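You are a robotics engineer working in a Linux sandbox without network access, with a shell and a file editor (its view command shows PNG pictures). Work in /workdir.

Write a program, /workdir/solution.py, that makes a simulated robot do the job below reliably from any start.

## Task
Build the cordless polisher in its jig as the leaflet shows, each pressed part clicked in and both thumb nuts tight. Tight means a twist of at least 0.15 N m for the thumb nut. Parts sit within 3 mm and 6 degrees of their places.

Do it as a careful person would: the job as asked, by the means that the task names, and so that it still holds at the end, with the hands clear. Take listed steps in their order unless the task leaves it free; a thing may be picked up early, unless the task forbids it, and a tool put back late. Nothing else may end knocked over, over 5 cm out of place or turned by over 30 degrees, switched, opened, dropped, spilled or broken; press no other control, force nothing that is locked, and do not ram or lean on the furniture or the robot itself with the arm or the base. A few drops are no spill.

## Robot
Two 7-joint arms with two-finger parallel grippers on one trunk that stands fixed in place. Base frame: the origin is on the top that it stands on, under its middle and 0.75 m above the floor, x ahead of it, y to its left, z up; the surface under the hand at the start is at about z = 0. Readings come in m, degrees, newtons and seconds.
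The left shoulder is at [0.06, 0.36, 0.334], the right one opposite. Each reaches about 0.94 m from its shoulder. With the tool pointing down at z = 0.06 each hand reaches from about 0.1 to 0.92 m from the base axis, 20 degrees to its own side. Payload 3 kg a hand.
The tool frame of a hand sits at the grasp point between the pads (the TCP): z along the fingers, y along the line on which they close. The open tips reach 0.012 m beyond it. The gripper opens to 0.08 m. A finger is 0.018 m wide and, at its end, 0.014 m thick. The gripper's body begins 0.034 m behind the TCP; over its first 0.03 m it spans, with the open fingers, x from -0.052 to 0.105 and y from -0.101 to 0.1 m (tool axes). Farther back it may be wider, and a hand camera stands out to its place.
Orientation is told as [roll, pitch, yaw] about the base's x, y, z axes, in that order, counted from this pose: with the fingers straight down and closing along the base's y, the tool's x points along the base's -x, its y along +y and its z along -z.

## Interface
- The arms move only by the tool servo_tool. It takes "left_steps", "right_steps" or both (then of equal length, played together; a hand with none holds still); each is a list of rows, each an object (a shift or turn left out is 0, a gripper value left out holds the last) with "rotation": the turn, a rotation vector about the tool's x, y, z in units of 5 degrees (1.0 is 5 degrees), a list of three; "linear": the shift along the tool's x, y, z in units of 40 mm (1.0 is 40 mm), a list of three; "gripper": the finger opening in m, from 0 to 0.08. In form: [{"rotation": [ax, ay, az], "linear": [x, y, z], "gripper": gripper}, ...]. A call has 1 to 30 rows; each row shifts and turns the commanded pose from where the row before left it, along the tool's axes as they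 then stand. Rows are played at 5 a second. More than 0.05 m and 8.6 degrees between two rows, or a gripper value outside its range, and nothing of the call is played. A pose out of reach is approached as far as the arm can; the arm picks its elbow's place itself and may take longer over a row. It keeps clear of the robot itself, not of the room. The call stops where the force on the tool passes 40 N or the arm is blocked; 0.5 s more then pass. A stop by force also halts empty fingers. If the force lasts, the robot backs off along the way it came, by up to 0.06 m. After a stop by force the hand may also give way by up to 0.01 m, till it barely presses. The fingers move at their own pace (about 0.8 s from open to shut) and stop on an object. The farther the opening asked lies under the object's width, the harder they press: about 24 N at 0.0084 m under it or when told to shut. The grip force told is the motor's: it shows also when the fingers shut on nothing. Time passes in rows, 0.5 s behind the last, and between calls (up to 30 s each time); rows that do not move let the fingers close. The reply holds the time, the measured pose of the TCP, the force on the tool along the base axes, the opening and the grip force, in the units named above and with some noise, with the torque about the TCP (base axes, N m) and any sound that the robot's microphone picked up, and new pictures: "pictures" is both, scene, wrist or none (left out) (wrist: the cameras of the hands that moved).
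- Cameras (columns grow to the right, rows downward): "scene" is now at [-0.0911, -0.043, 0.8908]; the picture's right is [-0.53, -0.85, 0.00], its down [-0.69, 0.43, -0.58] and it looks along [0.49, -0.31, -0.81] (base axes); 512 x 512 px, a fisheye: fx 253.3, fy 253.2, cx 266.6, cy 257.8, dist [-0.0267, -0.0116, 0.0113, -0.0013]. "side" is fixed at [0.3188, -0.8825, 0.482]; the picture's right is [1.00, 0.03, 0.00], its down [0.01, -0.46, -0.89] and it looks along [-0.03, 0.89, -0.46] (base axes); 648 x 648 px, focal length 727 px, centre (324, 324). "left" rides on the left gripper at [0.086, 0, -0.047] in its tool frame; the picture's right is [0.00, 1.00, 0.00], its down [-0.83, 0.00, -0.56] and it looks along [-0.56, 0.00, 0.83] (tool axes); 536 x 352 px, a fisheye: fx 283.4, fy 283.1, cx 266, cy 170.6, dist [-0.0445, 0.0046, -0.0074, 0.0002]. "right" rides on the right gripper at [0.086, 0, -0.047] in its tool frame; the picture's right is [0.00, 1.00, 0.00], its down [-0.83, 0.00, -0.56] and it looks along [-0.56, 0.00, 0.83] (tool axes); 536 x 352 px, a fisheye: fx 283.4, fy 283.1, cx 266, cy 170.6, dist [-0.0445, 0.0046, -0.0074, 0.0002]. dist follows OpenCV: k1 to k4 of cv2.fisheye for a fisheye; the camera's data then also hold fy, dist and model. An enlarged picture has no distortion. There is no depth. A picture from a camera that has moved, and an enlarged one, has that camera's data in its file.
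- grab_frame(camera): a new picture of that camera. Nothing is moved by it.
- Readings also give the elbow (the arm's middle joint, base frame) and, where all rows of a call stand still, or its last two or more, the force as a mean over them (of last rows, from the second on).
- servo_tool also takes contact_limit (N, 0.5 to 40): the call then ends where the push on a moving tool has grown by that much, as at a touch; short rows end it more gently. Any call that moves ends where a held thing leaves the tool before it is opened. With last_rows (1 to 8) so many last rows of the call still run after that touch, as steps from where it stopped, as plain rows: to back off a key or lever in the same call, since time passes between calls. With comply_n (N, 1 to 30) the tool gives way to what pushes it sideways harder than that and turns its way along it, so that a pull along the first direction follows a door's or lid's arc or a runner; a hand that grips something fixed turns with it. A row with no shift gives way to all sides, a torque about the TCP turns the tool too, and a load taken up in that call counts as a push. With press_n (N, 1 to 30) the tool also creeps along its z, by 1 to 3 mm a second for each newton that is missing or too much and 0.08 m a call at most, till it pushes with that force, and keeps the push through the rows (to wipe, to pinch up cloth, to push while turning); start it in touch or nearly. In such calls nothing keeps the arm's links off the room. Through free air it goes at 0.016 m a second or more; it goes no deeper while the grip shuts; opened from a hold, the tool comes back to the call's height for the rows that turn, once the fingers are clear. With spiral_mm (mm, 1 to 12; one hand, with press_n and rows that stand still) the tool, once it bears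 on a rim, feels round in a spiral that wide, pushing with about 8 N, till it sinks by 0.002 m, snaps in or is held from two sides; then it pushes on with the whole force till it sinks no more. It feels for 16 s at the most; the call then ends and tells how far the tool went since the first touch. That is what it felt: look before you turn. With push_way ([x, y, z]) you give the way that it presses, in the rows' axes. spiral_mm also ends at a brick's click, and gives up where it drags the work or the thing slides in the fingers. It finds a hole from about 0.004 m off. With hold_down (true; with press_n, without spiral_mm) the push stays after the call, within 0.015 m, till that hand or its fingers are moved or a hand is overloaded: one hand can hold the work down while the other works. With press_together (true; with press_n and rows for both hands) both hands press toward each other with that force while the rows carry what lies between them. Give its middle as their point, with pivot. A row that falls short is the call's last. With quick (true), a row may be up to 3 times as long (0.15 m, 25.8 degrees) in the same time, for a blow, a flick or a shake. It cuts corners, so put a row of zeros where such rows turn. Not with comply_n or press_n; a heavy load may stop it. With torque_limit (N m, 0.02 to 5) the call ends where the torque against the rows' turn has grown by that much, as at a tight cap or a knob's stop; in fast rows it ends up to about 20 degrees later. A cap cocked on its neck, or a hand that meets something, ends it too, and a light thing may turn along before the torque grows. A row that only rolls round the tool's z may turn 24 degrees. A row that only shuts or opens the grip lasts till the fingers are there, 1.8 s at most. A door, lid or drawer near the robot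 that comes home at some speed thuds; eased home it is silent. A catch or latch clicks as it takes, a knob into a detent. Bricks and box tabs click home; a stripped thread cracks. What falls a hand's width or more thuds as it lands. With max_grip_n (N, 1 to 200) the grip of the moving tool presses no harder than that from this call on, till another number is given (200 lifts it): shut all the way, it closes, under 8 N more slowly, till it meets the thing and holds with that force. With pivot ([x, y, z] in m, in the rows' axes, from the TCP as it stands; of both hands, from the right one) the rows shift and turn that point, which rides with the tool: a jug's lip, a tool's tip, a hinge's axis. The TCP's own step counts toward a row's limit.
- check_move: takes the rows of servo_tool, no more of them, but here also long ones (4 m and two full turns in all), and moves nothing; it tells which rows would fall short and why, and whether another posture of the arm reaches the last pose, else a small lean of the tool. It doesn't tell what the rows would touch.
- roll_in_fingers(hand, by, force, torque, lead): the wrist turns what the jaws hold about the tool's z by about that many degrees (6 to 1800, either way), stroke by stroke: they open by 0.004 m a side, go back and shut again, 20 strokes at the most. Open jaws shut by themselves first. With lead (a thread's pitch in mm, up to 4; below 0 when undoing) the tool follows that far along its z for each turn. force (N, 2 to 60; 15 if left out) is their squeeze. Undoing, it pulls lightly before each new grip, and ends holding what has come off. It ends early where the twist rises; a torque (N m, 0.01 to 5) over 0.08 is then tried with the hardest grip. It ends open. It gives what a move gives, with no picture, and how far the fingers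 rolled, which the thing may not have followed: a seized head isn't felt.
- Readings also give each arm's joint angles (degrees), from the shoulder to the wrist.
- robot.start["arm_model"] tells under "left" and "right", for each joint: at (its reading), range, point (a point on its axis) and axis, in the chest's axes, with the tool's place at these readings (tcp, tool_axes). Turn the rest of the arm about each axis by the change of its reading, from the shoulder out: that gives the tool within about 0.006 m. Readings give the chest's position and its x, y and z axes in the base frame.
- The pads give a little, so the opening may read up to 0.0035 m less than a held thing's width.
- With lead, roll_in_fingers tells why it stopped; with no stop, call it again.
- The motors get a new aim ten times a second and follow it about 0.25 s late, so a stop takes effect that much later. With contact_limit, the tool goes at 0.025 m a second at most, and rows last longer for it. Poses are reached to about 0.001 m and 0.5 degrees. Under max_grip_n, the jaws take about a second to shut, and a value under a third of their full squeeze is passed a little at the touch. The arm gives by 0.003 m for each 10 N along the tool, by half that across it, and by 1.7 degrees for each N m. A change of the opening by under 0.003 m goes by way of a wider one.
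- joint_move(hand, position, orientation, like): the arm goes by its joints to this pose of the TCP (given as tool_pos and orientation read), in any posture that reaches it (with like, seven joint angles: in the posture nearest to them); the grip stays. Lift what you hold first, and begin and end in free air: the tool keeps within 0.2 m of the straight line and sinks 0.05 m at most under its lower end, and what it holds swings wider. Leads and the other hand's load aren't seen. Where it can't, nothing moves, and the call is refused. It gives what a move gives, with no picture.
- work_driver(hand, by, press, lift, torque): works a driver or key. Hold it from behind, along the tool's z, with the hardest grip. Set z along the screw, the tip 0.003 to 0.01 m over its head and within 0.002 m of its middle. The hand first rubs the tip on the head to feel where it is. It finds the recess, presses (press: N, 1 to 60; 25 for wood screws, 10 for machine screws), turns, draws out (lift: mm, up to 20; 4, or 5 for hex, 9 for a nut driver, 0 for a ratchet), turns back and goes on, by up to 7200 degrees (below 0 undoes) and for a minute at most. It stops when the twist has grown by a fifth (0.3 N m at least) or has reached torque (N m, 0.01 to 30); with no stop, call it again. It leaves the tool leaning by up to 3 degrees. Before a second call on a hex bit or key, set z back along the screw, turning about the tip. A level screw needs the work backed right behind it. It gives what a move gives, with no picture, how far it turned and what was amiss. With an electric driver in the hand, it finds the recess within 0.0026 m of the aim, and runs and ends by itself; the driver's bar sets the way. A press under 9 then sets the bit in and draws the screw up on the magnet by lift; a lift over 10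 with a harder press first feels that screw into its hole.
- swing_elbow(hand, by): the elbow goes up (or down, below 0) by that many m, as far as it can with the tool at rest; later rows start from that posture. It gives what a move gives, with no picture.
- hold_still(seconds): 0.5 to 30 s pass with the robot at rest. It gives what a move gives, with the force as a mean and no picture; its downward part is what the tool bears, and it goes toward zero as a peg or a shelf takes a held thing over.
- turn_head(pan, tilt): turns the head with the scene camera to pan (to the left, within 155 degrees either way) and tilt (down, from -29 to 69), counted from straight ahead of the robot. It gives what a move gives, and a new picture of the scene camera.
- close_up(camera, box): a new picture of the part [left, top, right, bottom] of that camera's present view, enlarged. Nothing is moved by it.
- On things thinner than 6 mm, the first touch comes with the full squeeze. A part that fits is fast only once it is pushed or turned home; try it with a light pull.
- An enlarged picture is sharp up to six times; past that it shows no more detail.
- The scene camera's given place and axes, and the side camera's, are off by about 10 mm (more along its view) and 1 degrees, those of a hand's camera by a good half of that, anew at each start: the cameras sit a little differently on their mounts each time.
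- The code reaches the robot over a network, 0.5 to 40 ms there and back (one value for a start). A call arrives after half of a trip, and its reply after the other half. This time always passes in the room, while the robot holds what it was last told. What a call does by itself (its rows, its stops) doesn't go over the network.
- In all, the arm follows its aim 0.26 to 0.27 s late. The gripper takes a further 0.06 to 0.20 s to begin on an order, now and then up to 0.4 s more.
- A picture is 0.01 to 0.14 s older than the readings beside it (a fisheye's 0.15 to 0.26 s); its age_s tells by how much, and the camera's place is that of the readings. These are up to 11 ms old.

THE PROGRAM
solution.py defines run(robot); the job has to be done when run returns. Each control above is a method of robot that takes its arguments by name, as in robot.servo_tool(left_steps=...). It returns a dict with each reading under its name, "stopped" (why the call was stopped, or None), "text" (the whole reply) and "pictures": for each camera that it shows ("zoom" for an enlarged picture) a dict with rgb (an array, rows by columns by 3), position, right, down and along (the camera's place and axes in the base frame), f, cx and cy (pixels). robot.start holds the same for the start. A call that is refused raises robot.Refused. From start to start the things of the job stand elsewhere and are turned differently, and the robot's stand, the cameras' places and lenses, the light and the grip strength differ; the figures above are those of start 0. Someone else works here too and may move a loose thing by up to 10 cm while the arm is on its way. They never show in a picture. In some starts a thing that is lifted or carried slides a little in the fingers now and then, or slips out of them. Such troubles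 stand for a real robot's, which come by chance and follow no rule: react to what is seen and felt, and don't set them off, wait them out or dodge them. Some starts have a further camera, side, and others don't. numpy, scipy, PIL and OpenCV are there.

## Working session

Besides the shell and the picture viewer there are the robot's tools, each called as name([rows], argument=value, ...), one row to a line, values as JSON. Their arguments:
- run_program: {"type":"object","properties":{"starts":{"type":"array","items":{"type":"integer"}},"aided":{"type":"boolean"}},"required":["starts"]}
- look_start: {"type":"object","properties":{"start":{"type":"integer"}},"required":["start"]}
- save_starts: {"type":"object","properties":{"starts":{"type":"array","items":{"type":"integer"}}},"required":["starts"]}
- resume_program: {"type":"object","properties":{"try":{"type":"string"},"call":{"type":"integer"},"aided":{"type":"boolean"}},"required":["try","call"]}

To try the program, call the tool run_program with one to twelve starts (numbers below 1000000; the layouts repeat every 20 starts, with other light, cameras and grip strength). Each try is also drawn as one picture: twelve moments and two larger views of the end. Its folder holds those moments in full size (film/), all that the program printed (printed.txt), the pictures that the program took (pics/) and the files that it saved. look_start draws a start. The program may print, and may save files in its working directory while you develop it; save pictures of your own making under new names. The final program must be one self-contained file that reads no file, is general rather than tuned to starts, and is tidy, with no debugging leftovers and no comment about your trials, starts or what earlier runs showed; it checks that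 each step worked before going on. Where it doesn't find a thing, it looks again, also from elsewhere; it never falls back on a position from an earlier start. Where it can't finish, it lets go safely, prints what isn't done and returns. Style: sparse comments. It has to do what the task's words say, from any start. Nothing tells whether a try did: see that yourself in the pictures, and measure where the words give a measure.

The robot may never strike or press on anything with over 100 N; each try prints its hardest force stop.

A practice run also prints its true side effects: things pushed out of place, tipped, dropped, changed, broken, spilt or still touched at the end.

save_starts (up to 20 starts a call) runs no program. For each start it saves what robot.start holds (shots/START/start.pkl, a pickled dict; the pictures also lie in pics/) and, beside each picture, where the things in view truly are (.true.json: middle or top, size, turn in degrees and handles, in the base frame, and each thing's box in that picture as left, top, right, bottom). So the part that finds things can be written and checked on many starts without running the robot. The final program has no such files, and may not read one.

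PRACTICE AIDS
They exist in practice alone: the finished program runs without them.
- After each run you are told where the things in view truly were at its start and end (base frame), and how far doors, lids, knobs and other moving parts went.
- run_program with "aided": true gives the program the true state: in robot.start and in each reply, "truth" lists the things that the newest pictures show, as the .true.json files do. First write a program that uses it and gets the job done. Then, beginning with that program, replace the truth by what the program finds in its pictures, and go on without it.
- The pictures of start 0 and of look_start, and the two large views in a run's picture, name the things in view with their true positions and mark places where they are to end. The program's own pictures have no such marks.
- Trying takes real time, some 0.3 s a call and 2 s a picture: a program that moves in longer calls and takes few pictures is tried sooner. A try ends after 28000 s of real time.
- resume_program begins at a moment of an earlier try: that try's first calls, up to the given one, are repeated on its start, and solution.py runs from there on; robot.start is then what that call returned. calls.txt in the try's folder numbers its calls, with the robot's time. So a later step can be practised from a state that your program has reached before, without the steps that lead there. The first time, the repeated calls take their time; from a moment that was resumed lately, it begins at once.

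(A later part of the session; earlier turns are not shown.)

```bash
cd /workdir; cat dev/p2_arm.py; cat dev/p0_dev.py; cat dev/build.py
```

```text
# ---------------------------------------------------------------- the arms

TIP = 12.2
HAND_BOXES = [(32, 32, 101), (52, 0, 35), (0, 105, 18)]  # behind, ahead, aside; all from 34 above the TCP


class Trouble(Exception):
    pass


def hand_pose(position, yaw, lean=0.0):
    return pose(position, rot('ZY', [yaw, lean]) @ DOWN)


def clearance(tool, opening, points, load=None):
    """The least distance from the hand with its load, or from their way down, to any of the points."""
    x, y, z = apply(np.linalg.inv(tool), points).T
    y = abs(y)
    boxes = [(b, a, -w, w, -34) for b, a, w in HAND_BOXES]
    boxes += [(w, w, opening / 2, opening / 2 + t, end) for w, t, end in ((9, 15, TIP), (10, 20, -4), (11, 27, -16))]
    if load is not None:
        boxes.append((-load[:, 0].min(), load[:, 0].max(), 0, abs(load[:, 1]).max(), load[:, 2].max()))
    gaps = [np.linalg.norm(np.maximum([np.maximum(-behind - x, x - ahead), np.maximum(near - y, y - far), z - end], 0), axis=0)
            for behind, ahead, near, far, end in boxes]
    return float(np.min(gaps, initial=100))


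class Link:
    """The robot, its latest readings and what it has heard."""

    def __init__(self, robot):
        self.robot, self.reply = robot, dict(robot.start)
        self.events = set()

    def __call__(self, control, **arguments):
        DEV.count += 1  #DEV
        try:
            reply = getattr(self.robot, control)(**arguments)
        except self.robot.Refused as refusal:
            raise Trouble(f'{control} was refused: {refusal}')
        self.reply.update(reply)
        for line in reply['text'].splitlines():
            if line.startswith('heard'):
                self.events.update(sound for sound in ('snap', 'pop') if sound in line)
        if 'left the tool' in (reply['stopped'] or ''):
            self.events.add('left the tool')
        DEV.note(self, control, arguments, reply)  #DEV
        return reply

    def noticed(self, event):
        """Whether this has happened since it was last asked. A part snaps home and pops loose."""
        came = event in self.events
        self.events.discard(event)
        return came


class Arm:
    """Each arm works across the robot's middle, as neither can reach down beside its own foot."""

    def __init__(self, link, hand):
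        self.link, self.hand = link, hand
        self.side = 1 if hand == 'right' else -1
        self.foot = np.array([60.0, -360.0 * self.side])
        self.lens = link.robot.start['pictures'][hand]
        self.mount, self.white = np.zeros(6), None

    def reading(self, name):
        return np.array(self.link.reply[f'{self.hand}_{name}'], float)

    @property
    def tool(self):
        return pose(self.reading('tool_pos') * 1000, rot('xyz', self.reading('orientation')) @ DOWN)

    @property
    def gap(self):
        return float(self.reading('finger_gap')) * 1000

    def unwound(self, yaw):
        return self.side * (wrap(self.side * yaw - 95) + 95)

    def angles(self, T):
        yaw, lean, roll = Rot.from_matrix(T[:3, :3] @ DOWN).as_euler('ZYX', degrees=True)
        return np.array([self.unwound(yaw), lean, roll])

    def bearing(self, point):
        """The direction from the arm's foot to a point, counted toward the far side."""
        return np.degrees(np.arctan2(self.side * (point[1] - self.foot[1]), point[0] - self.foot[0]))

    def outward(self, housing):
        """The housing's middle, with x along it toward the side on which this arm works."""
        return housing @ flat([0, 0, 0], 0 if housing[1, 0] * self.side > 0 else 180)

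    def path(self, goals, step=40.0, turn=8.0):
        """The poses from here through the goals, at most a step and a turn apart."""
        path = [self.tool]
        for goal in goals:
            start, a, b = path[-1][:3, 3], self.angles(path[-1]), self.angles(goal)
            count = int(np.ceil(max(np.linalg.norm(goal[:3, 3] - start) / step, np.linalg.norm(b - a) / turn, 1) - 0.01))
            path += [pose(start + k * (goal[:3, 3] - start), rot('ZYX', a + k * (b - a)) @ DOWN)
                     for k in np.arange(1, count + 1) / count]
        return path

    def rows(self, goals, step=40.0, turn=8.0):
        path = self.path(goals, step, turn)
        changes = [np.linalg.inv(before) @ after for before, after in zip(path, path[1:])]
        return [{'linear': (change[:3, 3] / 40).tolist(),
                 'rotation': (Rot.from_matrix(change[:3, :3]).as_rotvec(degrees=True) / 5).tolist()} for change in changes]

    def plumb(self, drop, step):
        """Rows straight down (up below 0) that leave the rest of the commanded pose alone."""
        count = int(np.ceil(abs(drop) / step))
        return [{'linear': (-self.tool[2, :3] * drop / count / 40).tolist()} for _ in range(count)]

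    def play(self, rows, **options):
        """Plays rows. True if a touch or a twist that was asked for ended them; other stops are trouble."""
        for i in range(0, len(rows), 30):
            stopped = self.link('servo_tool', **{f'{self.hand}_steps': rows[i:i + 30]}, **options)['stopped']
            if stopped and (not options or any(word in stopped for word in ('left the', 'slipped', 'blocked'))):
                raise Trouble(stopped)
            if stopped:
                return True
        return False

    def reaches(self, goals):
        return 'every row is in reach' in self.link('check_move', **{f'{self.hand}_steps': self.rows(goals, 120, 40)})['text']

    def move(self, *goals, step=40.0, opening=None, rest=0):
        rows = self.rows(goals, step)
        if opening is not None:
            rows[0]['gripper'] = min(opening, 80) / 1000
        for _ in range(2):
            self.play(rows + [{}] * rest)
            short = np.linalg.norm(self.tool[:3, 3] - goals[-1][:3, 3])
            if short > 4: log('   SHORT', self.tool[:3, 3] - goals[-1][:3, 3], self.reading('joint angles'), [l for l in self.link.reply['text'].splitlines() if not l.startswith(('left', 'right', 'chest', 'head'))])  #DEV
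            if short < 7:
                return
            if short > 40:
                break
            rows = self.rows(goals[-1:], 10)
        raise Trouble('the arm fell short')

    def settle(self, goal, points=((0, 0, TIP),), within=0.3):
        """Corrects the pose until the given points of the tool are over their places."""
        for tries_left in range(5, -1, -1):
            off = apply(goal, points) - apply(self.tool, points)
            if abs(off).max() > 8:
                raise Trouble('the arm fell short')
            if not tries_left or np.hypot(*off[:, :2].T).max() < within + 0.06 * (5 - tries_left):
                log('   settle', 5 - tries_left, off.ravel())  #DEV
                return
            self.play([{name: [0.7 * v for v in values] for name, values in row.items()} for row in self.rows([goal])])

    def descend(self, z, limit, step=1.5):
        """Goes straight down to a height. True if it met something on the way."""
        drop = self.tool[2, 3] - z
        return drop > 0.1 and self.play(self.plumb(drop, step), contact_limit=limit)

    def feel_for_hole(self):
        before = self.tool
        self.play([{}] * 5, press_n=6, spiral_mm=3, push_way=(-before[2, :3]).tolist())
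        *aside, rise = (self.tool - before)[:3, 3]
        log('   SPIRAL', (self.tool - before)[:3, 3])  #DEV
        if np.hypot(*aside) > 4.5 and not (rise < -4 and 'snap' in self.link.events):
            raise Trouble('the hand slid off while feeling for the hole')

    def rise(self, z, gently=0.0):
        height = z - self.tool[2, 3]
        if height > 1:
            gently = min(gently, height)
            self.play(self.plumb(-gently, 5) + self.plumb(gently - height, 30))

    def grip(self, opening):
        self.play([{'gripper': min(opening, 80) / 1000}])

    def holds(self, width):
        return abs(self.gap - width + 1) < 4 and self.reading('gripper_force') > 3

    def swing(self, T, like):
        orientation = Rot.from_matrix(T[:3, :3] @ DOWN).as_euler('xyz', degrees=True).tolist()
        for tries_left in (2, 1, 0):
            try:
                return self.link('joint_move', hand=self.hand, position=(T[:3, 3] / 1000).tolist(),
                                 orientation=orientation, like=like)
            except Trouble as trouble:
                log('TROUBLE swing', trouble)  #DEV
                if not tries_left:
                    raise

    def over_work(self, z):
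        return hand_pose([300, 130 * self.side, z], 90 * self.side)

    def come(self, z):
        """Goes over the work with the elbow up."""
        T = self.over_work(z)
        turn = self.bearing(T[:3, 3])
        self.swing(T, [turn, 5, 0, 122, 0, 53, turn - 90])

    def park(self):
        if self.side * self.tool[1, 3] > 150:
            self.move(self.over_work(self.tool[2, 3]))
        self.swing(hand_pose([200, -800 * self.side, 500], 0), [0, -36, -53, 111, -28, 92, -48])

    def picture(self, u, v, half):
        height, width = self.lens['rgb'].shape[:2]
        u, v = int(np.clip(u, half, width - half)), int(np.clip(v, half, height - half))
        for _ in range(3):
            before = self.tool
            time.sleep(0.3)  # a picture is up to 0.26 s older than its readings
            reply = self.link('close_up', camera=self.hand, box=[u - half, v - half, u + half, v + half])
            if np.linalg.norm((self.tool - before)[:3, 3]) < 0.45:
                break
            log('   moving', (self.tool - before)[:3, 3])  #DEV
        view = View(reply['pictures']['zoom'], self.tool[:3, 3], self.mount, self.white)
        DEV.keep(self, view)  #DEV
        return view

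    def look(self, point, radius):
        """An enlarged picture of what lies within `radius` of a point."""
        d = apply(np.linalg.inv(self.tool @ nudged(pose(CAMERA_AT, CAMERA_AXES), self.mount, CAMERA_AXES)), point)
        return self.picture(*to_pixels(self.lens, d), int(np.clip(self.lens['f'] * radius / np.linalg.norm(d), 45, 140)))

    def look_between_fingers(self):
        return self.picture(self.lens['cx'], np.inf, 115)

    def look_around(self):
        return self.picture(self.lens['cx'], 0, 140)

import pickle, base64, time as _time
np.set_printoptions(suppress=True, precision=2, linewidth=220)
class DEV:
    count = 0; t = 0; label = None; things = None; state = None; n = 0
    @classmethod
    def note(c, link, control, args, reply):
        c.t = reply.get('t', c.t)
        if reply.get('truth'): c.things = reply['truth']
        s = reply.get('stopped')
        for line in reply['text'].splitlines():
            if line.startswith('heard'): log('   ***', line, 'call', c.count)
        if s and 'as much as was asked' not in s and 'torque' not in s and 'bears again' not in s: log('   STOP', control, s[:260])
    @classmethod
    def keep(c, arm, view):
        lens = {k: v for k, v in view.lens.items() if k != 'rgb'}
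        with open('views.pkl', 'ab') as f:
            pickle.dump(dict(call=c.count, tag=c.label, hand=arm.hand, lens=lens, tcp=arm.tool[:3, 3], mount=arm.mount, white=arm.white, gap=arm.gap, truth=c.things, jpg=cv2.imencode('.png', view.lens['rgb'])[1]), f)
    @classmethod
    def truth(c, step, T):
        th = c.things
        while isinstance(th, dict): th = th.get('things') or next(iter(th.values()), None)
        if not th: return ''
        th = [t for t in th if t['name'] in step.name]
        if not th: return ''
        mid = apply(T, [5 * (step.kind == 'motor'), 0, step.height / 2])
        t = min(th, key=lambda t: np.linalg.norm(np.array(t['centre']) * 1000 - mid))
        return f"TRUE-off {np.array(t['centre']) * 1000 - mid} yaw {t.get('yaw')} tilt {t.get('tilt')}"
    @classmethod
    def save(c, job, step):
        log('==', step.name, 'call', c.count)
        if step is STEPS[0] or step.kind == 'lid':
            log('   seen', {k: [(round(float(m), 2), T[:2, 3].round().astype(int).tolist()) for m, T in v] for k, v in job.sightings.items()})
        with open('states.pkl', 'ab') as f:
            pickle.dump((c.count, dict(arms=[(a.mount, a.white) for a in job.arms], arm=job.arms.index(job.arm), done=len(job.done), count=c.count,
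                  rest={k: v for k, v in vars(job).items() if k not in ("link", "arms", "arm", "done", "stuck")})), f)
    @classmethod
    def after(c, job, step): pass
    @classmethod
    def restore(c, job):
        if not c.state: return False
        s = pickle.loads(base64.b64decode(c.state))
        for a, (m, w), lens in zip(job.arms, s['arms'], s['lenses']): a.mount, a.white, a.lens = m, w, dict(lens, rgb=np.zeros((352, 536, 1)))
        job.arm = job.arms[s['arm']]; job.done = STEPS[:s['done']]; c.count = s['count']
        vars(job).update(s['rest'])
        return True
def log(*a):
    with open('log.txt', 'a') as f: print(f'{DEV.t:4.0f}', *a, file=f)
def tag(*a): DEV.label = a
def desc(T): return f"{T[:3,3]} {heading(T):.2f}"
"""build.py dev|final [run_dir step_index]"""
import sys,re,pickle,base64,json
D='/workdir/dev/'
src=''.join(open(D+f).read() for f in ('p1_vision.py','p2_arm.py','p3_job.py'))
if sys.argv[1]=='final':
    src=''.join(l for l in src.splitlines(True) if '#DEV' not in l).replace('          self.begin()','        self.begin()')
else:
    src+=open(D+'p0_dev.py').read()
    if len(sys.argv)>2:
        run=sys.argv[2]; S=[]
        with open(run+'/states.pkl','rb') as f:
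            while True:
                try: S.append(pickle.load(f))
                except EOFError: break
        call,s=[x for x in S if x[1]['done']==int(sys.argv[3])][0]
        import glob
        st=run.split('_start')[1].strip('/'); first=sorted(glob.glob(f'/workdir/runs/*_start{st}/pics/000_left.json'))[-1]
        s['lenses']=[json.load(open(first.replace('left',h))) for h in ('left','right')]
        src+=f'DEV.state = {base64.b64encode(pickle.dumps(s))!r}\n'
        src=src.replace("link.robot.start['pictures'][hand]","None")
        print('resume at call',call)
open('/workdir/solution.py','w').write(src)
open('/workdir/dev/sol.py','w').write(src)
compile(src,'solution.py','exec')
```

```bash
cd /workdir; sed -n 1,400p dev/p3_job.py
```

```text
# ---------------------------------------------------------------- the job

@dataclass(eq=False)
class Step:
    """Heights are those of the part's underside above the mat, except `tip`, which counts from that underside."""
    name: str
    kind: str
    u: float          # place along the housing
    seat: float
    entry: float      # where it would stand on the rim of its seat, or on its pin
    width: float      # between the fingers
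    tip: float        # fingertips when it is held
    clicks: bool = False
    pin: Shape = None
    turns: tuple = (0, 180)   # hand's yaw against the housing when it is put in
    offset: float = 0.0       # grip along the part
    leans: tuple = (0, -8, -16)

    @property
    def height(self):
        return max(solid[:, 2].max() for solid in SHAPES[self.kind].solids)


STEPS = [
    Step('ball bearing', 'bearing', SPINDLE_U, 4, 10, 26, 6, turns=(90, 270)),
    Step('geared spindle', 'spindle', SPINDLE_U, 4.3, 15, 8, 34, True),
    Step('spindle bush', 'bush', SPINDLE_U, 20.3, 62.3, 18, 3, pin=SPINDLE_PIN),
    Step('motor', 'motor', POCKETS['motor'][0], 4, 11, 28, 7, turns=(0,), offset=-11, leans=(-8, -16)),
    Step('switch', 'switch', POCKETS['switch'][0], 4, 11, 24, 11, True),
    Step('speed control', 'speed', POCKETS['speed'][0], 4, 11, 36, 12, True),
    Step('battery pack', 'battery', POCKETS['battery'][0], 4, 11, 38, 11),
    Step('top shell', 'lid', 0, RIM_Z, 41, 56, 9, leans=(0,)),
    Step('first thumb nut', 'nut', STUD_US[0], LID_Z, 47, 19.5, 3, pin=STUD_PIN, leans=(0,)),
    Step('second thumb nut', 'nut', STUD_US[1], LID_Z, 47, 19.5, 3, pin=STUD_PIN, leans=(0,)),
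    Step('power button', 'button', POCKETS['switch'][0], 38.2, 47, 17, 3, True, STEM_PIN),
    Step('speed wheel', 'wheel', POCKETS['speed'][0], 38.7, 47, 16, 3, True, STEM_PIN),
    Step('balance ring', 'ring', SPINDLE_U, LID_Z, 62.3, 32, 3, pin=SPINDLE_PIN),
    Step('backing plate', 'plate', SPINDLE_U, 50, 62.3, 50, 8, True, SPINDLE_PIN),
    Step('polishing pad', 'pad', SPINDLE_U, 71, 77, 56, 8, True, PLATE_PIN),
]
JIG = np.vstack([HOUSING.lines[:, :3], fill(264, 46, FLOOR_Z, step=5)] + [circle(3, 47, u) for u in STUD_US]
                + [fill(164, 10, 12, step=4) + [0, v, 0] for v in (-34, 34)]
                + [fill(11, 34, 12, u, 4) for u in (-143.5, 143.5)])
HOVER = 85.0
POSSIBLE, LIKELY, CLEAR, SURE = 0.5, 0.58, 0.72, 0.85  # merits of a sighting


def bulk(kind):
    """Points on the upper side of a part."""
    shape = SHAPES[kind]
    points = np.vstack([shape.face, *shape.solids] + [rim[::3, :3] for rim in shape.rims])
    return np.vstack([points, fill(274, 56, 24, step=5)]) if kind == 'lid' else points


def aligned(kind, T, like):
    """The same pose of a part, counted with the heading nearest to that of `like`."""
    period = SHAPES[kind].period
    return flat(T[:3, 3], heading(like) + (wrap(heading(T) - heading(like), period) if period else 0))


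def alike(kind, a, b):
    return np.linalg.norm((a - b)[:3, 3]) < 4 and abs(wrap(heading(aligned(kind, a, b)) - heading(b))) < 5


def near(a, b):
    return np.hypot(*(a - b)[:2, 3]) < 12


def levelled(step, T):
    """The upright pose that has the gripped stretch of a leaning part in the same place."""
    waist = (step.tip + 3) * UP
    return flat(apply(T, waist) - waist, heading(T))


class Missed(Trouble):
    pass


class Lost(Trouble):
    pass


class Job:
    def __init__(self, robot):
        self.link = Link(robot)
        self.arms = [Arm(self.link, hand) for hand in ('left', 'right')]
        self.arm = self.housing = None
        self.sightings = {kind: [] for kind in SHAPES}
        self.homes = {}       # where the parts lay at first
        self.fixtures = []
        self.done = []
        self.held = None      # pose of the part in the hand
        self.lost = None      # where the part in work is to be looked for
        self.stuck = None     # a step whose part could not be pressed home
        self.setbacks = 0

    @property
    def mat(self):
        return self.housing[2, 3]

    def seat(self, step):
        return self.housing @ flat([step.u, 0, step.seat])

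    # -------------------------------------------------------- getting about

    def use(self, arm):
        if arm is not self.arm:
            if self.arm:
                self.arm.rise(300)
                self.arm.park()
            self.arm = arm
            arm.come(330)
        elif abs(arm.reading('joint angles')[[2, 4]]).max() > 25 and self.held is None:
            arm.rise(160)
            arm.come(200)

    def arms_for(self, place):
        return sorted(self.arms, key=lambda arm: -np.linalg.norm(place[:2] - arm.foot) - 150 * (arm is self.arm))

    def safe_height(self):
        tallest = max([62] + [step.seat + step.height for step in self.done])
        below = TIP if self.held is None else max(TIP, np.linalg.norm(self.held[:3, 3]))
        return (6 if self.housing is None else self.mat) + tallest + 12 + below

    def way_to(self, goal):
        z, here = self.safe_height(), self.arm.tool
        way = [at_height(here, z)] * int(here[2, 3] < z - 3) + [at_height(goal, z)] * int(goal[2, 3] < z - 3)
        return way + [goal]

    def obstacles(self, but=None):
        points = [apply(self.housing, JIG)] + [apply(holder, circle(12, 10)) for holder in self.fixtures]
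        points += [apply(self.seat(step), bulk(step.kind)) for step in self.done]
        points += [apply(T, bulk(kind)) for kind in SHAPES for T in self.wanted(kind) if but is None or not near(T, but)]
        return np.vstack(points)

    def carry(self, step, goal):
        """Takes the held part to a pose of the hand, well clear of what lies on the way and beyond the mat."""
        arm, load = self.arm, apply(self.held, np.vstack([bulk(step.kind), np.zeros(3)]))
        beyond = apply(self.housing, fill(1200, 120, 95, step=12) + [0, -172 * np.sign(self.housing[1, 0]), 0])
        points = np.vstack([self.obstacles(), beyond])
        path, heights = arm.path([at_height(goal, arm.tool[2, 3])], 20), []
        for T in path:
            about = points[np.hypot(*(points - T[:3, 3])[:, :2].T) < 170]
            z = self.mat + 16 + load[:, 2].max()
            while z < 250 and clearance(at_height(T, z), step.width, about, load) < 9:
                z += 3
            heights.append(z)
        heights[-1] = max(heights[-1], goal[2, 3])
        way = [at_height(T, max(heights[max(i - 1, 0):i + 2])) for i, T in enumerate(path)]
        log('   carry', np.array([T[2, 3] for T in way]).round().astype(int).tolist())  #DEV
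        arm.rise(way[0][2, 3], gently=15)
        arm.move(*way[1:], goal, step=24, rest=1)

    # -------------------------------------------------------- finding things

    def begin(self):
        for arm in self.arms:
            arm.rise(420)
        self.arms[1].park()
        guess = self.first_glance()
        for arm in self.arms:
            self.use(arm)
            self.measure_housing(guess if self.housing is None else self.housing)
            for u in (70, 190, 300):
                for kind, merit, T in self.survey(u, 0, [kind for kind in SHAPES if not self.sure_of(kind)]):
                    self.remember(kind, merit, T)
        self.homes = {kind: self.wanted(kind) for kind in SHAPES}
        for kind, known in self.sightings.items():
            del known[len(self.homes[kind]):]

    def first_glance(self):
        for pan, tilt in ((0, 67), (-30, 60), (30, 60), (0, 50)):
            guess = spot_housing(View(self.link('turn_head', pan=pan, tilt=tilt)['pictures']['scene']))
            if guess is not None:
                return guess
        raise Trouble('the lower shell was not found')

    def visit(self, way):
        """Follows a way with the open hand, if the arm can."""
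        if not self.arm.reaches(way):
            return False
        try:
            self.arm.move(*way, opening=80, rest=2)
        except Trouble as trouble:
            log('TROUBLE visit', trouble)  #DEV
            self.arm.rise(200)
            self.arm.come(200)
            return False
        return True

    def view_of(self, target, radius, yaw, lean=0):
        """Takes the hand's camera to face a place. Gives its picture, or None if the arm does not get there."""
        axes = hand_pose(target, yaw, lean)[:3, :3]
        way = self.way_to(pose(target - axes @ (CAMERA_AT + 185 * CAMERA_AXES[:, 2]), axes))
        return self.arm.look(target, radius) if self.visit(way) else None

    def measure_housing(self, guess):
        arm, views, poses = self.arm, [], []
        stations = [(60, -90, 0), (65, 0, -20), (-60, 0, 15), (-60, 90, 0)]
        for u, turn, lean in stations + [(0, turn + 20, lean) for _, turn, lean in stations]:
            line = self.arm.outward(guess)
            tag('cal')  #DEV
            view = self.view_of(apply(line, [u, 0, 12]), 78, heading(line) + turn * arm.side, lean)
            T, support = find_housing(view, guess) if view else (None, 0)
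            if support < 0.4:
                continue
            log('cal view', desc(T), round(support, 2))  #DEV
            views.append((view, support))
            poses.append(T)
            guess = T
            if len(views) >= 4:
                arm.mount, housing, supports = calibrate([v for v, _ in views], poses, None if self.housing is None else self.mat)
                log('CAL', arm.hand, arm.mount, desc(housing), np.array(supports))  #DEV
                kept = [together / alone for together, (_, alone) in zip(supports, views)]
                if min(kept) > 0.8:
                    break
                del views[np.argmin(kept)], poses[np.argmin(kept)]
        else:
            raise Trouble(f'the {arm.hand} camera could not measure the lower shell')
        views = [view for view, _ in views]
        if self.housing is None:
            arm.mount, housing, _ = calibrate(views, poses, self.feel_mat(housing))
            log('CAL', arm.hand, arm.mount, desc(housing), np.array(_))  #DEV
        self.housing = housing
        beside = np.vstack([fill(200, 6, 0, step=4) + [0, v, 0] for v in (-50, 50)])
        arm.white = np.median(np.vstack([view.colours(apply(housing, beside)) for view in views]), 0)

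    def feel_mat(self, housing):
        """The mat's height, from a touch on a stud."""
        arm, top = self.arm, apply(housing, [STUD_US[0], 0, STUD_Z + TIP])
        arm.move(*self.way_to(hand_pose(top + 8 * UP, heading(arm.outward(housing)))), step=25, opening=0)
        touched = arm.descend(top[2] - 4, 4, 1)
        off = arm.tool[2, 3] - top[2]
        log('   floor', touched, '%.2f' % (housing[2, 3] + off), arm.reading('force'))  #DEV
        arm.rise(self.safe_height())
        arm.grip(80)
        return housing[2, 3] + off * (touched and abs(off) < 3)

    def measure_studs(self):
        """Sets the housing's pose by its two studs."""
        found = []
        for u in STUD_US:
            foot = self.housing @ flat([u, 0, 0])
            goal = hand_pose(foot[:3, 3] + (45 + HOVER) * UP, heading(self.arm.outward(self.housing)))
            self.arm.move(*self.way_to(goal), rest=2)
            found.append(self.find_pin(STUD_PIN, foot, 42))
        if all(T is not None for T in found):
            first, second = (T[:3, 3] for T in found)
            way = (first - second) / np.linalg.norm(first - second)
            self.housing = flat((first + second - sum(STUD_US) * way) / 2, np.degrees(np.arctan2(way[1], way[0])))
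            log('   studs', desc(self.housing), '%.1f' % np.linalg.norm(first - second))  #DEV

    def find_pin(self, shape, foot, height):
        tag('pin', height, foot)  #DEV
        T, support = fit([self.arm.look(foot[:3, 3] + height * UP, 25)], shape, foot, [2, 2, 0, 0, 0, 0])
        log('   pin', round(support, 2), (T - foot)[:2, 3], T[:2, 3])  #DEV
        return T if support > 0.55 else None

    def survey(self, u, v, kinds):
        """Looks out along the mat from a place given against the housing. Gives (kind, merit, pose) of what it sees."""
        line = self.arm.outward(self.housing)
        way = self.way_to(hand_pose(apply(line, [u, v, 185]), heading(line)))
        if not kinds or not self.visit(way):
            return []
        tag('survey')  #DEV
        view = self.arm.look_around()
        origin = view.camera[:3, 3]
        middle = np.r_[origin[:2] + line[:2, 0] * 0.55 * origin[2], self.mat]
        return [(kind, merit, T) for kind in kinds for merit, T in find(view, kind, middle, 0.7 * origin[2])]

    def taken(self, kind, merit, T):
        """Whether a spot is known to hold something else."""
        others = [self.seat(step) for step in self.done if abs(self.seat(step)[2, 3] - T[2, 3]) < 8 and step.kind != 'lid']
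        others += [other for known in self.sightings.values() for better, other in known if better >= merit]
        return any(near(T, other) for other in others + self.fixtures * (kind != 'spindle'))

    def remember(self, kind, merit, T):
        """Each spot is taken for the part that it looks most like."""
        if merit >= LIKELY and not self.taken(kind, merit, T):
            self.forget(T)
            self.sightings[kind] = sorted(self.sightings[kind] + [(merit, T)], key=lambda known: -known[0])

    def forget(self, T):
        for known in self.sightings.values():
            known[:] = [(merit, other) for merit, other in known if not near(T, other)]

    def sure_of(self, kind):
        return sum(merit > SURE for merit, _ in self.sightings[kind]) >= sum(step.kind == kind for step in STEPS)

    def wanted(self, kind):
        return [T for _, T in self.sightings[kind][:sum(s.kind == kind and s not in self.done for s in STEPS)]]

    def hunt(self, step, place, reach):
        """Looks at a place from two sides for a part that may stand anyhow. Gives the best (merit, pose)."""
        self.use(self.arms_for(place)[0])
        arm, views, seat, shape = self.arm, [], self.seat(step), SHAPES[step.kind]
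        levels = [0]
        if np.hypot(*(apply(self.housing, JIG) - place)[:, :2].T).min() < reach:
            levels += [RIM_Z] + [LID_Z] * (step.seat >= RIM_Z)
        target, radius = np.r_[place[:2], self.mat + 10 + np.mean(levels)], reach + 15 + 60 * (step.kind == 'lid')
        tag('hunt', step.kind, target)  #DEV
        for twist, lean in ((10, 0), (100, 0), (55, 0), (-40, -20), (40, -20), (0, -35), (145, 0)):
            if len(views) < 2:
                view = self.view_of(target, radius, arm.side * (arm.bearing(place) + twist), lean)
                views += [view] if view else []
        if len(views) < 2:
            return 0.0, None
        expected = [moved(seat, rise * UP) for rise in np.arange(0, step.entry - step.seat + 2, 2)]
        found = find_in_space(views, step.kind, [np.r_[place[:2], self.mat + z] for z in levels], reach, expected)
        built = [self.seat(other) for other in self.done if other.u != step.u and other.kind != 'lid']
        for merit, T in found[:3]: log('   hunt', round(merit, 2), desc(T), 'tilt %.1f' % tilt(T), DEV.truth(step, T))  #DEV
        merit, T = max([(0.0, seat)] + [(merit - 0.25 * any(near(T, other) for other in built), T) for merit, T in found
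                                        if not self.taken(step.kind, merit, T)], key=lambda f: f[0])
        if abs(T[2, 3] - self.mat) < 1.5 and tilt(T) < 8:
            T = flat(np.r_[T[:2, 3], self.mat], heading(T))
            T, _ = fit(views, shape, T, [2, 2, 0, 0, 0, 2 * bool(shape.period)])
        return merit, T if tilt(T) > 4 else flat(T[:3, 3], heading(T))

    def leads(self, step, place):
        """Places worth a close look, with their reach: where a part was last, what surveys show, the housing."""
        yield place, 55
        tried, stations = [], list(product(self.arms, (-30, 70, 180, 300, 400), (0, 75, -60)))

        def remoteness(station):
            arm, u, v = station
            middle = apply(arm.outward(self.housing), [u + 50, 2 * v * arm.side, 0])
            return np.linalg.norm(middle - place) + 100 * (arm is not self.arm)
        while stations:
            arm, u, v = stations.pop(stations.index(min(stations, key=remoteness)))
            self.use(arm)
            for kind, merit, T in self.survey(u, v * arm.side, [step.kind])[:2]:
                if merit > 0.45 and not self.taken(kind, merit, T) and not any(near(T, other) for other in tried):
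                    tried.append(T)
                    yield T[:3, 3], 20
        for u in (-95, 0, 95):
            yield apply(self.housing, [u, 0, 0]), 55

    def search(self, step):
        place, self.lost = self.seat(step)[:3, 3] if self.lost is None else self.lost, None
        best = 0.0, None
        for lead in self.leads(step, place):
            best = max(best, self.hunt(step, *lead), key=lambda found: found[0])
            if best[0] > CLEAR:
                break
        if best[0] < POSSIBLE:
            raise Lost(f'the {step.name} was not found')
        self.remember(step.kind, 1.0, best[1])

    def locate(self, step):
        if self.lost is not None or not self.sightings[step.kind]:
            self.search(step)
        return min(self.wanted(step.kind), key=lambda T: np.linalg.norm((T - self.seat(step))[:2, 3]))

    def look_at(self, step, T):
        radius = min(np.hypot(*bulk(step.kind)[:, :2].T).max(), 60)
        return self.arm.look(T[:3, 3] + step.height / 2 * UP, radius + step.height / 3 + 12)

    def inspect(self, step, T):
        """A close look at a loose part. Gives its pose, or None if it is not where it was seen before."""
        tag('inspect', step.kind, T)  #DEV
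        found = find(self.look_at(step, T), step.kind, T[:3, 3], 8, T)
        log('   inspect', [(round(float(m), 2), desc(T), DEV.truth(step, T)) for m, T in found[:1]], np.array([m for m, T in found[1:3]]))  #DEV
        found = [seen for merit, seen in found if merit > max(POSSIBLE, found[0][0] - 0.1) and alike(step.kind, seen, T)]
        return aligned(step.kind, found[0], T) if found else None

    # -------------------------------------------------------- picking up

    def placing_turn(self, step):
        arm, along = self.arm, heading(self.housing)
        if step.kind == 'nut':
            return self.stroke_start(step) - along
        return min(step.turns, key=lambda turn: abs(arm.side * arm.unwound(along + turn) - 120))

    def grasp(self, step, T, yaw, lean, lift=0):
        height = step.tip + lift + TIP * np.cos(np.radians(lean)) + 9 * abs(np.sin(np.radians(lean)))
        return hand_pose(apply(levelled(step, T), [step.offset, 0, height]), yaw, lean)

    def plan(self, step, T):
        """The best grasp that is free and in reach, as (yaw, lean, lift, opening), or None."""
        arm, points, options = self.arm, self.obstacles(T), []
        points = points[np.hypot(*(points - T[:3, 3])[:, :2].T) < 125]
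        shape = SHAPES[step.kind]
        yaws = heading(T) + self.placing_turn(step) + np.arange(0, 360, shape.period) if shape.period else np.arange(0, 360, 15)
        lifts = [0] + [lift for lift in (2, 4, 6) if step.tip + lift < min(step.height, shape.face[0, 2]) - 2.4]
        for yaw, lean, lift, spare in product(yaws, step.leans, lifts, (14, 8)):
            tool = self.grasp(step, T, yaw, lean, lift)
            cant = abs(tool[:3, 1] @ T[:3, 2])
            opening = step.width + spare + 12 * cant
            room = clearance(tool, opening, points)
            twist = arm.side * arm.unwound(yaw) - arm.bearing(T[:3, 3])
            outreach = apply(tool, [[105, 0, -40], [0, 101, -40], [0, -101, -40]])[:, 0].max() - self.housing[0, 3]
            if room > 0.8 and -105 < twist < 195:
                cost = max(0, 7 - room) + abs(lean) / 4 + abs(twist - 50) / 50 + (14 - spare) / 3 + max(0, outreach - 110) / 20
                options.append((cost + 25 * cant + (lift and 10 + lift), yaw, lean, lift, opening))
        tried, barely = set(), None
        for _, yaw, lean, lift, opening in sorted(options):
            tool = self.grasp(step, T, yaw, lean, lift)
            way = self.way_to(moved(tool, HOVER * UP)) + [tool]
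```

```bash
cd /workdir; sed -n 400,780p dev/p3_job.py
```

```text
            way = self.way_to(moved(tool, HOVER * UP)) + [tool]
            if (yaw, lean) not in tried and arm.reaches(way):
                log('   plan', round(arm.unwound(yaw), 1), lean, lift, round(opening, 1), 'tried', len(tried), 'room %.1f' % clearance(tool, opening, points))  #DEV
                if arm.reaches(way + [moved(tool, shift) for shift in ([-3, 3, -1.5], [-3, -3, -1.5])]):
                    return yaw, lean, lift, opening
                barely = barely or (yaw, lean, lift, opening)
            tried.add((yaw, lean))
        return barely

    def approach(self, step):
        """Brings the open fingers over the part. Gives the part's pose, the grasp and by how much it is a shallow one."""
        for first in (True, False):
            T = self.locate(step)
            self.lost = T[:3, 3]
            for arm in self.arms_for(T[:3, 3]):
                self.use(arm)
                choice = self.plan(step, T)
                if choice:
                    break
            self.forget(T)
            if not choice:
                raise Lost(f'no way was found to take the {step.name}')
            yaw, lean, lift, opening = choice
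            arm.move(*self.way_to(moved(self.grasp(step, T, yaw, lean), HOVER * UP)), opening=opening, rest=2)
            seen = T if tilt(T) > 4 else self.inspect(step, T)
            if seen is not None or not first:
                break
        seen = T if seen is None else seen
        tool = self.grasp(step, seen, yaw + heading(seen) - heading(T), lean, lift)
        above = moved(tool, (min(step.height - step.tip, 14) + 4 + step.width / 2 * np.sin(np.radians(tilt(T)))) * UP)
        arm.move(above, step=25)
        arm.settle(above, within=0.6)
        return seen, tool, lift

    def pick(self, step):
        T, tool, lift = self.approach(step)
        arm = self.arm
        if arm.descend(tool[2, 3], 5, 4) and arm.tool[2, 3] > tool[2, 3] + 2:
            raise Trouble(f'the fingers met something on their way to the {step.name}')
        arm.grip(0)
        self.link.events -= {'left the tool', 'snap'}
        log('   grip', (arm.tool - tool)[:3, 3], 'gap %.1f' % arm.gap, arm.reading('gripper_force'))  #DEV
        if not arm.holds(step.width):
            raise Trouble(f'the fingers did not close on the {step.name}')
        upright = flat(levelled(step, T)[:3, 3], arm.angles(arm.tool)[0] - self.placing_turn(step))
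        self.held, self.lost = np.linalg.inv(arm.tool) @ upright, None
        self.held[1, 3] = 0
        if not self.setbacks:
            self.homes[step.kind].insert(0, T)
            self.fixtures += [T] * (step.kind == 'spindle')
        if (lift or tilt(T) > 4) and self.setbacks < 5:
            raise Trouble(f'the {step.name} has to be set down and taken afresh')

    def set_down(self, step):
        """Puts the held part on a place that it or another part has left."""
        arm, points = self.arm, self.obstacles()
        radius = min(np.hypot(*bulk(step.kind)[:, :2].T).max(), 30)
        for home in sum(self.homes.values(), self.homes[step.kind]):
            free = np.hypot(*(points - home[:3, 3])[:, :2].T).min() > radius + 2 or step.kind == 'spindle'
            choice = free and self.plan(step, home)
            if choice:
                goal = self.grasp(step, home, *choice[:2])
                goal = moved(goal, home[:3, 3] - (goal @ self.held)[:3, 3])
                self.carry(step, moved(goal, 20 * UP))
                arm.settle(moved(goal, 20 * UP))
                arm.descend(goal[2, 3] - 8, 4, 3)
                if step.kind == 'spindle' and arm.tool[2, 3] > goal[2, 3] + 4:
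                    arm.feel_for_hole()
                return

    # -------------------------------------------------------- putting in

    def check_hold(self, step, trust=0.5):
        """Makes sure that the part is still between the fingers, and follows it if it has slid."""
        if not self.arm.holds(step.width):
            raise Trouble(f'the {step.name} is no longer held properly')
        tag('hold', step.kind, self.held)  #DEV
        view, shape = self.arm.look_between_fingers(), SHAPES[step.kind]

        def seen(drop, pitch, give):
            guess = view.tool @ pose([0, 0, drop], rot('y', pitch)) @ self.held
            T, support = fit([view], shape, guess, [2, 0.3, 2, 0, give, 0.5 * bool(shape.period)], axes=view.tool[:3, :3])
            return support * min(1, Match(view, shape, T, 0.5).seen / in_view), np.linalg.inv(view.tool) @ T
        in_view = Match(view, shape, view.tool @ self.held, 0.5).seen
        support, held = seen(0, 0, 0)
        log('   hold', round(support, 2), (held - self.held)[:3, 3], DEV.truth(step, view.tool @ self.held))  #DEV
        if support < 0.7:
            slid = max((seen(drop, pitch, 3) for drop in (0, 3, 6, 9) for pitch in (0, -12, 12)), key=lambda s: s[0])
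            log('   hold alt', round(slid[0], 2), (slid[1] - self.held)[:3, 3], '%.1f' % tilt(slid[1] @ np.linalg.inv(self.held)))  #DEV
            if slid[0] > support + 0.2:
                support, held = slid
        shift = (held - self.held)[:3, 3] * [1, 0, 1]
        if self.setbacks < 2 and step.kind != 'spindle' and (support < 0.45 or tilt(held @ np.linalg.inv(self.held)) > 4):
            raise Trouble(f'the {step.name} has turned in the fingers')
        if support > 0.45 and np.linalg.norm(shift) > 1:
            self.held = moved(self.held, (shift[2] + 0.6 * shift[0]) * UP if shift[2] > 1.5 else trust * shift)

    def aim(self, step):
        """Looks where exactly the part has to go."""
        arm, seat = self.arm, self.seat(step)
        if step.kind == 'lid':
            self.measure_studs()
            return self.seat(step)
        over = self.grasp(step, seat, heading(seat) + self.placing_turn(step), 0)
        arm.move(*self.way_to(at_height(over, self.mat + step.entry + HOVER + step.tip)), rest=2,
                 opening=60 if self.held is None else None)
        if step.pin:
            T = self.find_pin(step.pin, at_height(seat, self.mat), step.entry - 5)
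            return seat if T is None else at_height(T, seat[2, 3])
        tag('seat', step.kind, self.housing)  #DEV
        T, support = fit([arm.look(seat[:3, 3], 55)], HOUSING, self.housing, [1, 1, 0, 0, 0, 0.1], (1.5, 1.2, 0.8, 0.5, 0.5))
        log('   housing', round(support, 2), desc(T))  #DEV
        if support > 0.22:
            self.housing = T
        return self.seat(step)

    def holding_at(self, step, seat, height, shift=(0, 0)):
        """The hand's pose with the held part at a height over the mat, in line with its seat."""
        return at_height(seat, self.mat) @ flat([*shift, height]) @ np.linalg.inv(self.held)

    def load_height(self):
        return (self.arm.tool @ self.held)[2, 3] - self.mat

    def lower(self, step, height, limit, pace=1.5):
        """Lowers the held part to a height, fingers permitting. True if it met something on the way."""
        height = max(height, RIM_Z + 0.8 - step.tip)
        return self.arm.descend(self.arm.tool[2, 3] + height - self.load_height(), limit, pace)

    def ease(self, step):
        """Lets a wide part slide in the fingers when its catch snatches it."""
        if step.kind in ('plate', 'pad'):
            self.arm.grip(self.arm.gap - 3.6)
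            log('   eased', self.arm.gap, self.arm.reading('gripper_force'))  #DEV

    def enter(self, step, seat, trust):
        """Starts the held part into its pocket or onto its pin."""
        arm = self.arm
        self.carry(step, self.holding_at(step, seat, step.entry + 13))
        self.check_hold(step, trust)
        self.ease(step)
        ends = apply(self.held, [[u, 0, 0] for u in ((110, -124) if step.kind == 'lid' else (0,))])

        def blocked(limit):
            met = self.lower(step, step.entry - 4, limit)
            log('   entry %.1f' % (self.load_height() - step.entry), limit, met, arm.reading('force'))  #DEV
            return met and self.load_height() > step.entry - 1.5
        # A part that is held off its middle would turn in the fingers if it were pushed or dragged round.
        for shift in ((0, 0), (-1, 0), (1, 0), (0, 0.9), (0, -0.9)) if step.offset else ((0, 0),):
            above = self.holding_at(step, seat, step.entry + 4, shift)
            arm.rise(above[2, 3])
            arm.move(above, step=10)
            arm.settle(above, ends)
            if not blocked(4) or not step.offset and not blocked(8):
                return
        if not step.offset:
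            arm.feel_for_hole()
        if self.load_height() > step.entry - 1.8:
            raise Missed(f'the {step.name} did not go in')

    def push_home(self, step):
        for tries_left in (2, 1, 0):
            self.lower(step, step.seat + 4, 6, 3)
            self.lower(step, step.seat - 2.5, 8)
            log('   seat %.1f' % (self.load_height() - step.seat), self.arm.reading('force'))  #DEV
            if self.load_height() < step.seat + 5 or step.clicks and 'snap' in self.link.events:
                break
            if not tries_left or step.offset:
                raise Missed(f'the {step.name} stuck on its way in')
            self.arm.feel_for_hole()
        if step.clicks and 'snap' not in self.link.events:
            self.lower(step, step.seat - (6 if step.kind in ('plate', 'pad') else 2.5), 16)
            log('   seat harder %.1f' % (self.load_height() - step.seat), self.arm.reading('force'))  #DEV

    def insert(self, step, seat, trust=0.5):
        """Puts the held part in as far as the fingers can take it."""
        self.enter(step, seat, trust)
        if step.kind != 'nut':
            self.push_home(step)

    def release(self, step):
        self.held = None
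        self.arm.grip(step.width + 9)
        self.arm.rise(self.mat + step.seat + step.height + TIP + 12, gently=10)

    def tamp(self, step, limits=(8, 14, 22)):
        """Presses a part home with the fingertips. Gives how high it then stands over its seat."""
        opening = 11 if step.kind in ('bush', 'ring') else 0
        arm, top = self.arm, apply(self.seat(step), [70 * (step.kind == 'lid'), 0, step.height + TIP])
        along = heading(self.housing)
        goal = hand_pose(top + 12 * UP, along + 90 * round((arm.angles(arm.tool)[0] - along) / 90))
        if near(arm.tool, goal) and arm.tool[2, 3] < goal[2, 3] + 10:
            arm.move(goal, opening=opening, rest=3)
        else:
            arm.move(*self.way_to(goal), opening=opening)
        arm.settle(goal, within=0.8)
        for limit in limits:
            arm.descend(top[2] - 6, limit)
            proud = arm.tool[2, 3] - top[2]
            log('   tamp', step.kind, limit, '%.1f' % proud, arm.reading('force'))  #DEV
            if proud < 0.8:
                break
        arm.rise(goal[2, 3])
        return proud

    def looks_placed(self, step):
        arm, seat = self.arm, self.seat(step)
        goal = moved(arm.tool, seat[:3, 3] + (step.height + HOVER) * UP - arm.tool[:3, 3])
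        arm.move(*self.way_to(goal), opening=60, rest=2)
        tag('placed', step.kind, seat)  #DEV
        view, shape = self.look_at(step, seat), SHAPES[step.kind]
        T, support = fit([view], shape, seat, [1, 1, 0, 0, 0, 0.5 * bool(shape.period)])
        log('   placed', round(support, 2), (T - seat)[:2, 3], '%.2f' % wrap(heading(T) - heading(seat)), 'app %.2f' % appearance(view, step.kind, T), DEV.truth(step, seat))  #DEV
        return support * appearance(view, step.kind, T) > 0.5 and np.linalg.norm((T - seat)[:3, 3]) < 2.8

    # -------------------------------------------------------- thumb nuts

    def stroke_start(self, step):
        arm = self.arm
        return arm.side * arm.bearing(self.seat(step)[:3, 3]) + (190 if arm.side > 0 else 100)

    def regrip(self, step, stud, yaw, tip, opening):
        """Lets go of the nut, turns back clear of the stems beside it and takes hold again."""
        arm = self.arm
        back = yaw - arm.angles(arm.tool)[0]
        arm.play([{'gripper': (step.width + 6.5) / 1000}, {}] + arm.plumb(arm.tool[2, 3] - self.mat - 62, 10) + roll(-back))
        goal = hand_pose(np.r_[stud, self.mat + tip + TIP], yaw)
        arm.play(arm.rows([goal]) + [{}, {'gripper': opening / 1000}])

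    def screw(self, step, stud):
        """Runs down and tightens the nut that the fingers hold on its stud."""
        arm, start = self.arm, self.stroke_start(step)
        self.held = None
        arm.play([{}] * 4, press_n=4, comply_n=2)
        for torque in (0.22, 0.22, 0.18):
            for stroke in range(10):
                if stroke:
                    self.regrip(step, stud, start, 42, step.width - 5)
                stopped = arm.play(roll(280, 0.8 if stroke else 1.2), torque_limit=0.1)
                log('   stroke', stroke, stopped, arm.tool[:3, 3], round(arm.angles(arm.tool)[0]), 'gap %.1f' % arm.gap, arm.reading('gripper_force'))  #DEV
                if not arm.holds(step.width):
                    raise Trouble(f'the {step.name} is not between the fingers')
                if stopped:
                    break
            self.regrip(step, stud, heading(self.arm.outward(self.housing)) + 30, 39.5, 0)
            reply = self.link('roll_in_fingers', hand=arm.hand, by=120, force=24, torque=torque, lead=1.0)
            log('   roll', [l for l in reply['text'].splitlines() if 'rolled' in l or 'stopped' in l])  #DEV
            if 'rose to the torque' in reply['text']:
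                return
            self.regrip(step, stud, start, 42, step.width - 5)
        raise Trouble(f'the {step.name} did not get tight')

    def take_on_stud(self, step, T):
        goal = hand_pose(T[:3, 3] + (step.tip + 2 + TIP) * UP, self.stroke_start(step))
        self.arm.move(*self.way_to(moved(goal, 15 * UP)), opening=step.width + 7)
        self.arm.settle(moved(goal, 15 * UP))
        self.arm.descend(goal[2, 3], 5, 4)
        self.arm.grip(step.width - 5)

    # -------------------------------------------------------- the steps

    def secure(self, always=False):
        """Presses every stack of clicked parts again for as long as one of them is heard to pop loose."""
        stacks = [[step for step in self.done if step.u == u and step.clicks] for u in (SPINDLE_U, 0, -27)]
        for _ in range(4):
            if not self.link.noticed('pop') and not always:
                return
            always = False
            for stack in filter(None, stacks):
                if stack[-1].kind != 'plate' and self.tamp(stack[-1], (10, 20)) > 2.5:
                    raise Trouble(f'the {stack[-1].name} stands too high')
        raise Trouble('a pressed part keeps coming loose')

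    def on_seat(self, step, T):
        seat = self.seat(step)
        turned = abs(wrap(heading(aligned(step.kind, T, seat)) - heading(seat)))
        return np.hypot(*(T - seat)[:2, 3]) < 3 and tilt(T) < 10 and turned < 4 and T[2, 3] < self.mat + step.entry - 0.5

    def is_home(self, step, proud):
        """Whether a part that was let go at this height over its seat is home. In doubt it is pressed and felt."""
        clicked = not step.clicks or 'snap' in self.link.events
        if step.kind == 'plate':  # fingertips on top of it can jam it, so it is only ever pushed by its rim
            return proud < (2.5 if clicked else 1.2) and (self.looks_placed(step) or self.setbacks > 0)
        return clicked and proud < 1.2 and self.looks_placed(step) or abs(self.tamp(step)) < 2

    def build(self, step):
        T = self.locate(step)
        self.use(self.arms_for(T[:3, 3])[0])
        if not self.on_seat(step, T) or step is self.stuck and step.kind not in ('nut', 'plate'):
            seat = self.aim(step)
            self.pick(step)
            try:
                self.insert(step, seat)
            except Missed:
                log('   MISSED')  #DEV
                self.arm.rise(self.safe_height(), gently=30)
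                seat = self.aim(step)
                self.insert(step, seat, trust=1)
        elif step.kind == 'plate':
            seat = T
            self.pick(step)
            self.ease(step)
            self.push_home(step)
        else:
            seat = T
            self.forget(T)
            if step.kind == 'nut':
                self.take_on_stud(step, T)
        self.lost, proud = seat[:3, 3], np.inf
        if step.kind == 'nut':
            self.screw(step, seat[:2, 3])
            proud = 0
        elif self.held is not None:
            proud = self.load_height() - step.seat
        if proud < np.inf:
            self.release(step)
        if not self.is_home(step, proud):
            self.stuck = step
            raise Trouble(f'the {step.name} is not in its place')
        self.lost = None
        self.done.append(step)

    def recover(self, step):
        """Frees the hand; a part that it still holds is set down. Notes where the part is to be looked for."""
        arm = self.arm
        if self.held is not None:
            try:
                if arm.gap > 3 and arm.reading('gripper_force') > 3 and not self.link.events & {'left the tool', 'snap'}:
                    self.set_down(step)
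            except Trouble as trouble:
                print(f'{step.name}: {trouble}')
            self.held, self.lost = None, (arm.tool @ self.held)[:3, 3]
        if arm.gap > 2:
            arm.grip(max(arm.gap + 6, step.width + 9))
        arm.rise(self.safe_height(), gently=20)

    def run(self):
        if not DEV.restore(self):  #DEV
          self.begin()
        for step in STEPS:
            if step in self.done: continue  #DEV
            DEV.save(self, step)  #DEV
            self.setbacks = 0
            while step not in self.done:
                try:
                    self.build(step)
                except Trouble as trouble:
                    print(f'{step.name}: {trouble}')
                    log('TROUBLE', trouble)  #DEV
                    self.recover(step)
                    self.setbacks += 4 if isinstance(trouble, Lost) else 1
                    if self.setbacks > 7:
                        raise
            self.secure(always=step is STEPS[-1])
            DEV.after(self, step)  #DEV


def roll(angle, lead=0.0):
    """Rows that turn the tool clockwise about its own axis while it advances by `lead`."""
    count = int(np.ceil(abs(angle) / 23.9))
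    return [{'rotation': [0, 0, angle / count / 5], 'linear': [0, 0, lead / count / 40]} for _ in range(count)]


def run(robot):
    job = Job(robot)
    try:
        job.run()
    except Exception as trouble:
        log(__import__('traceback').format_exc())  #DEV
        print('Stopped:', trouble)
        print('Not done:', ', '.join(step.name for step in STEPS if step not in job.done))
    if job.arm:
        job.arm.rise(250)
```

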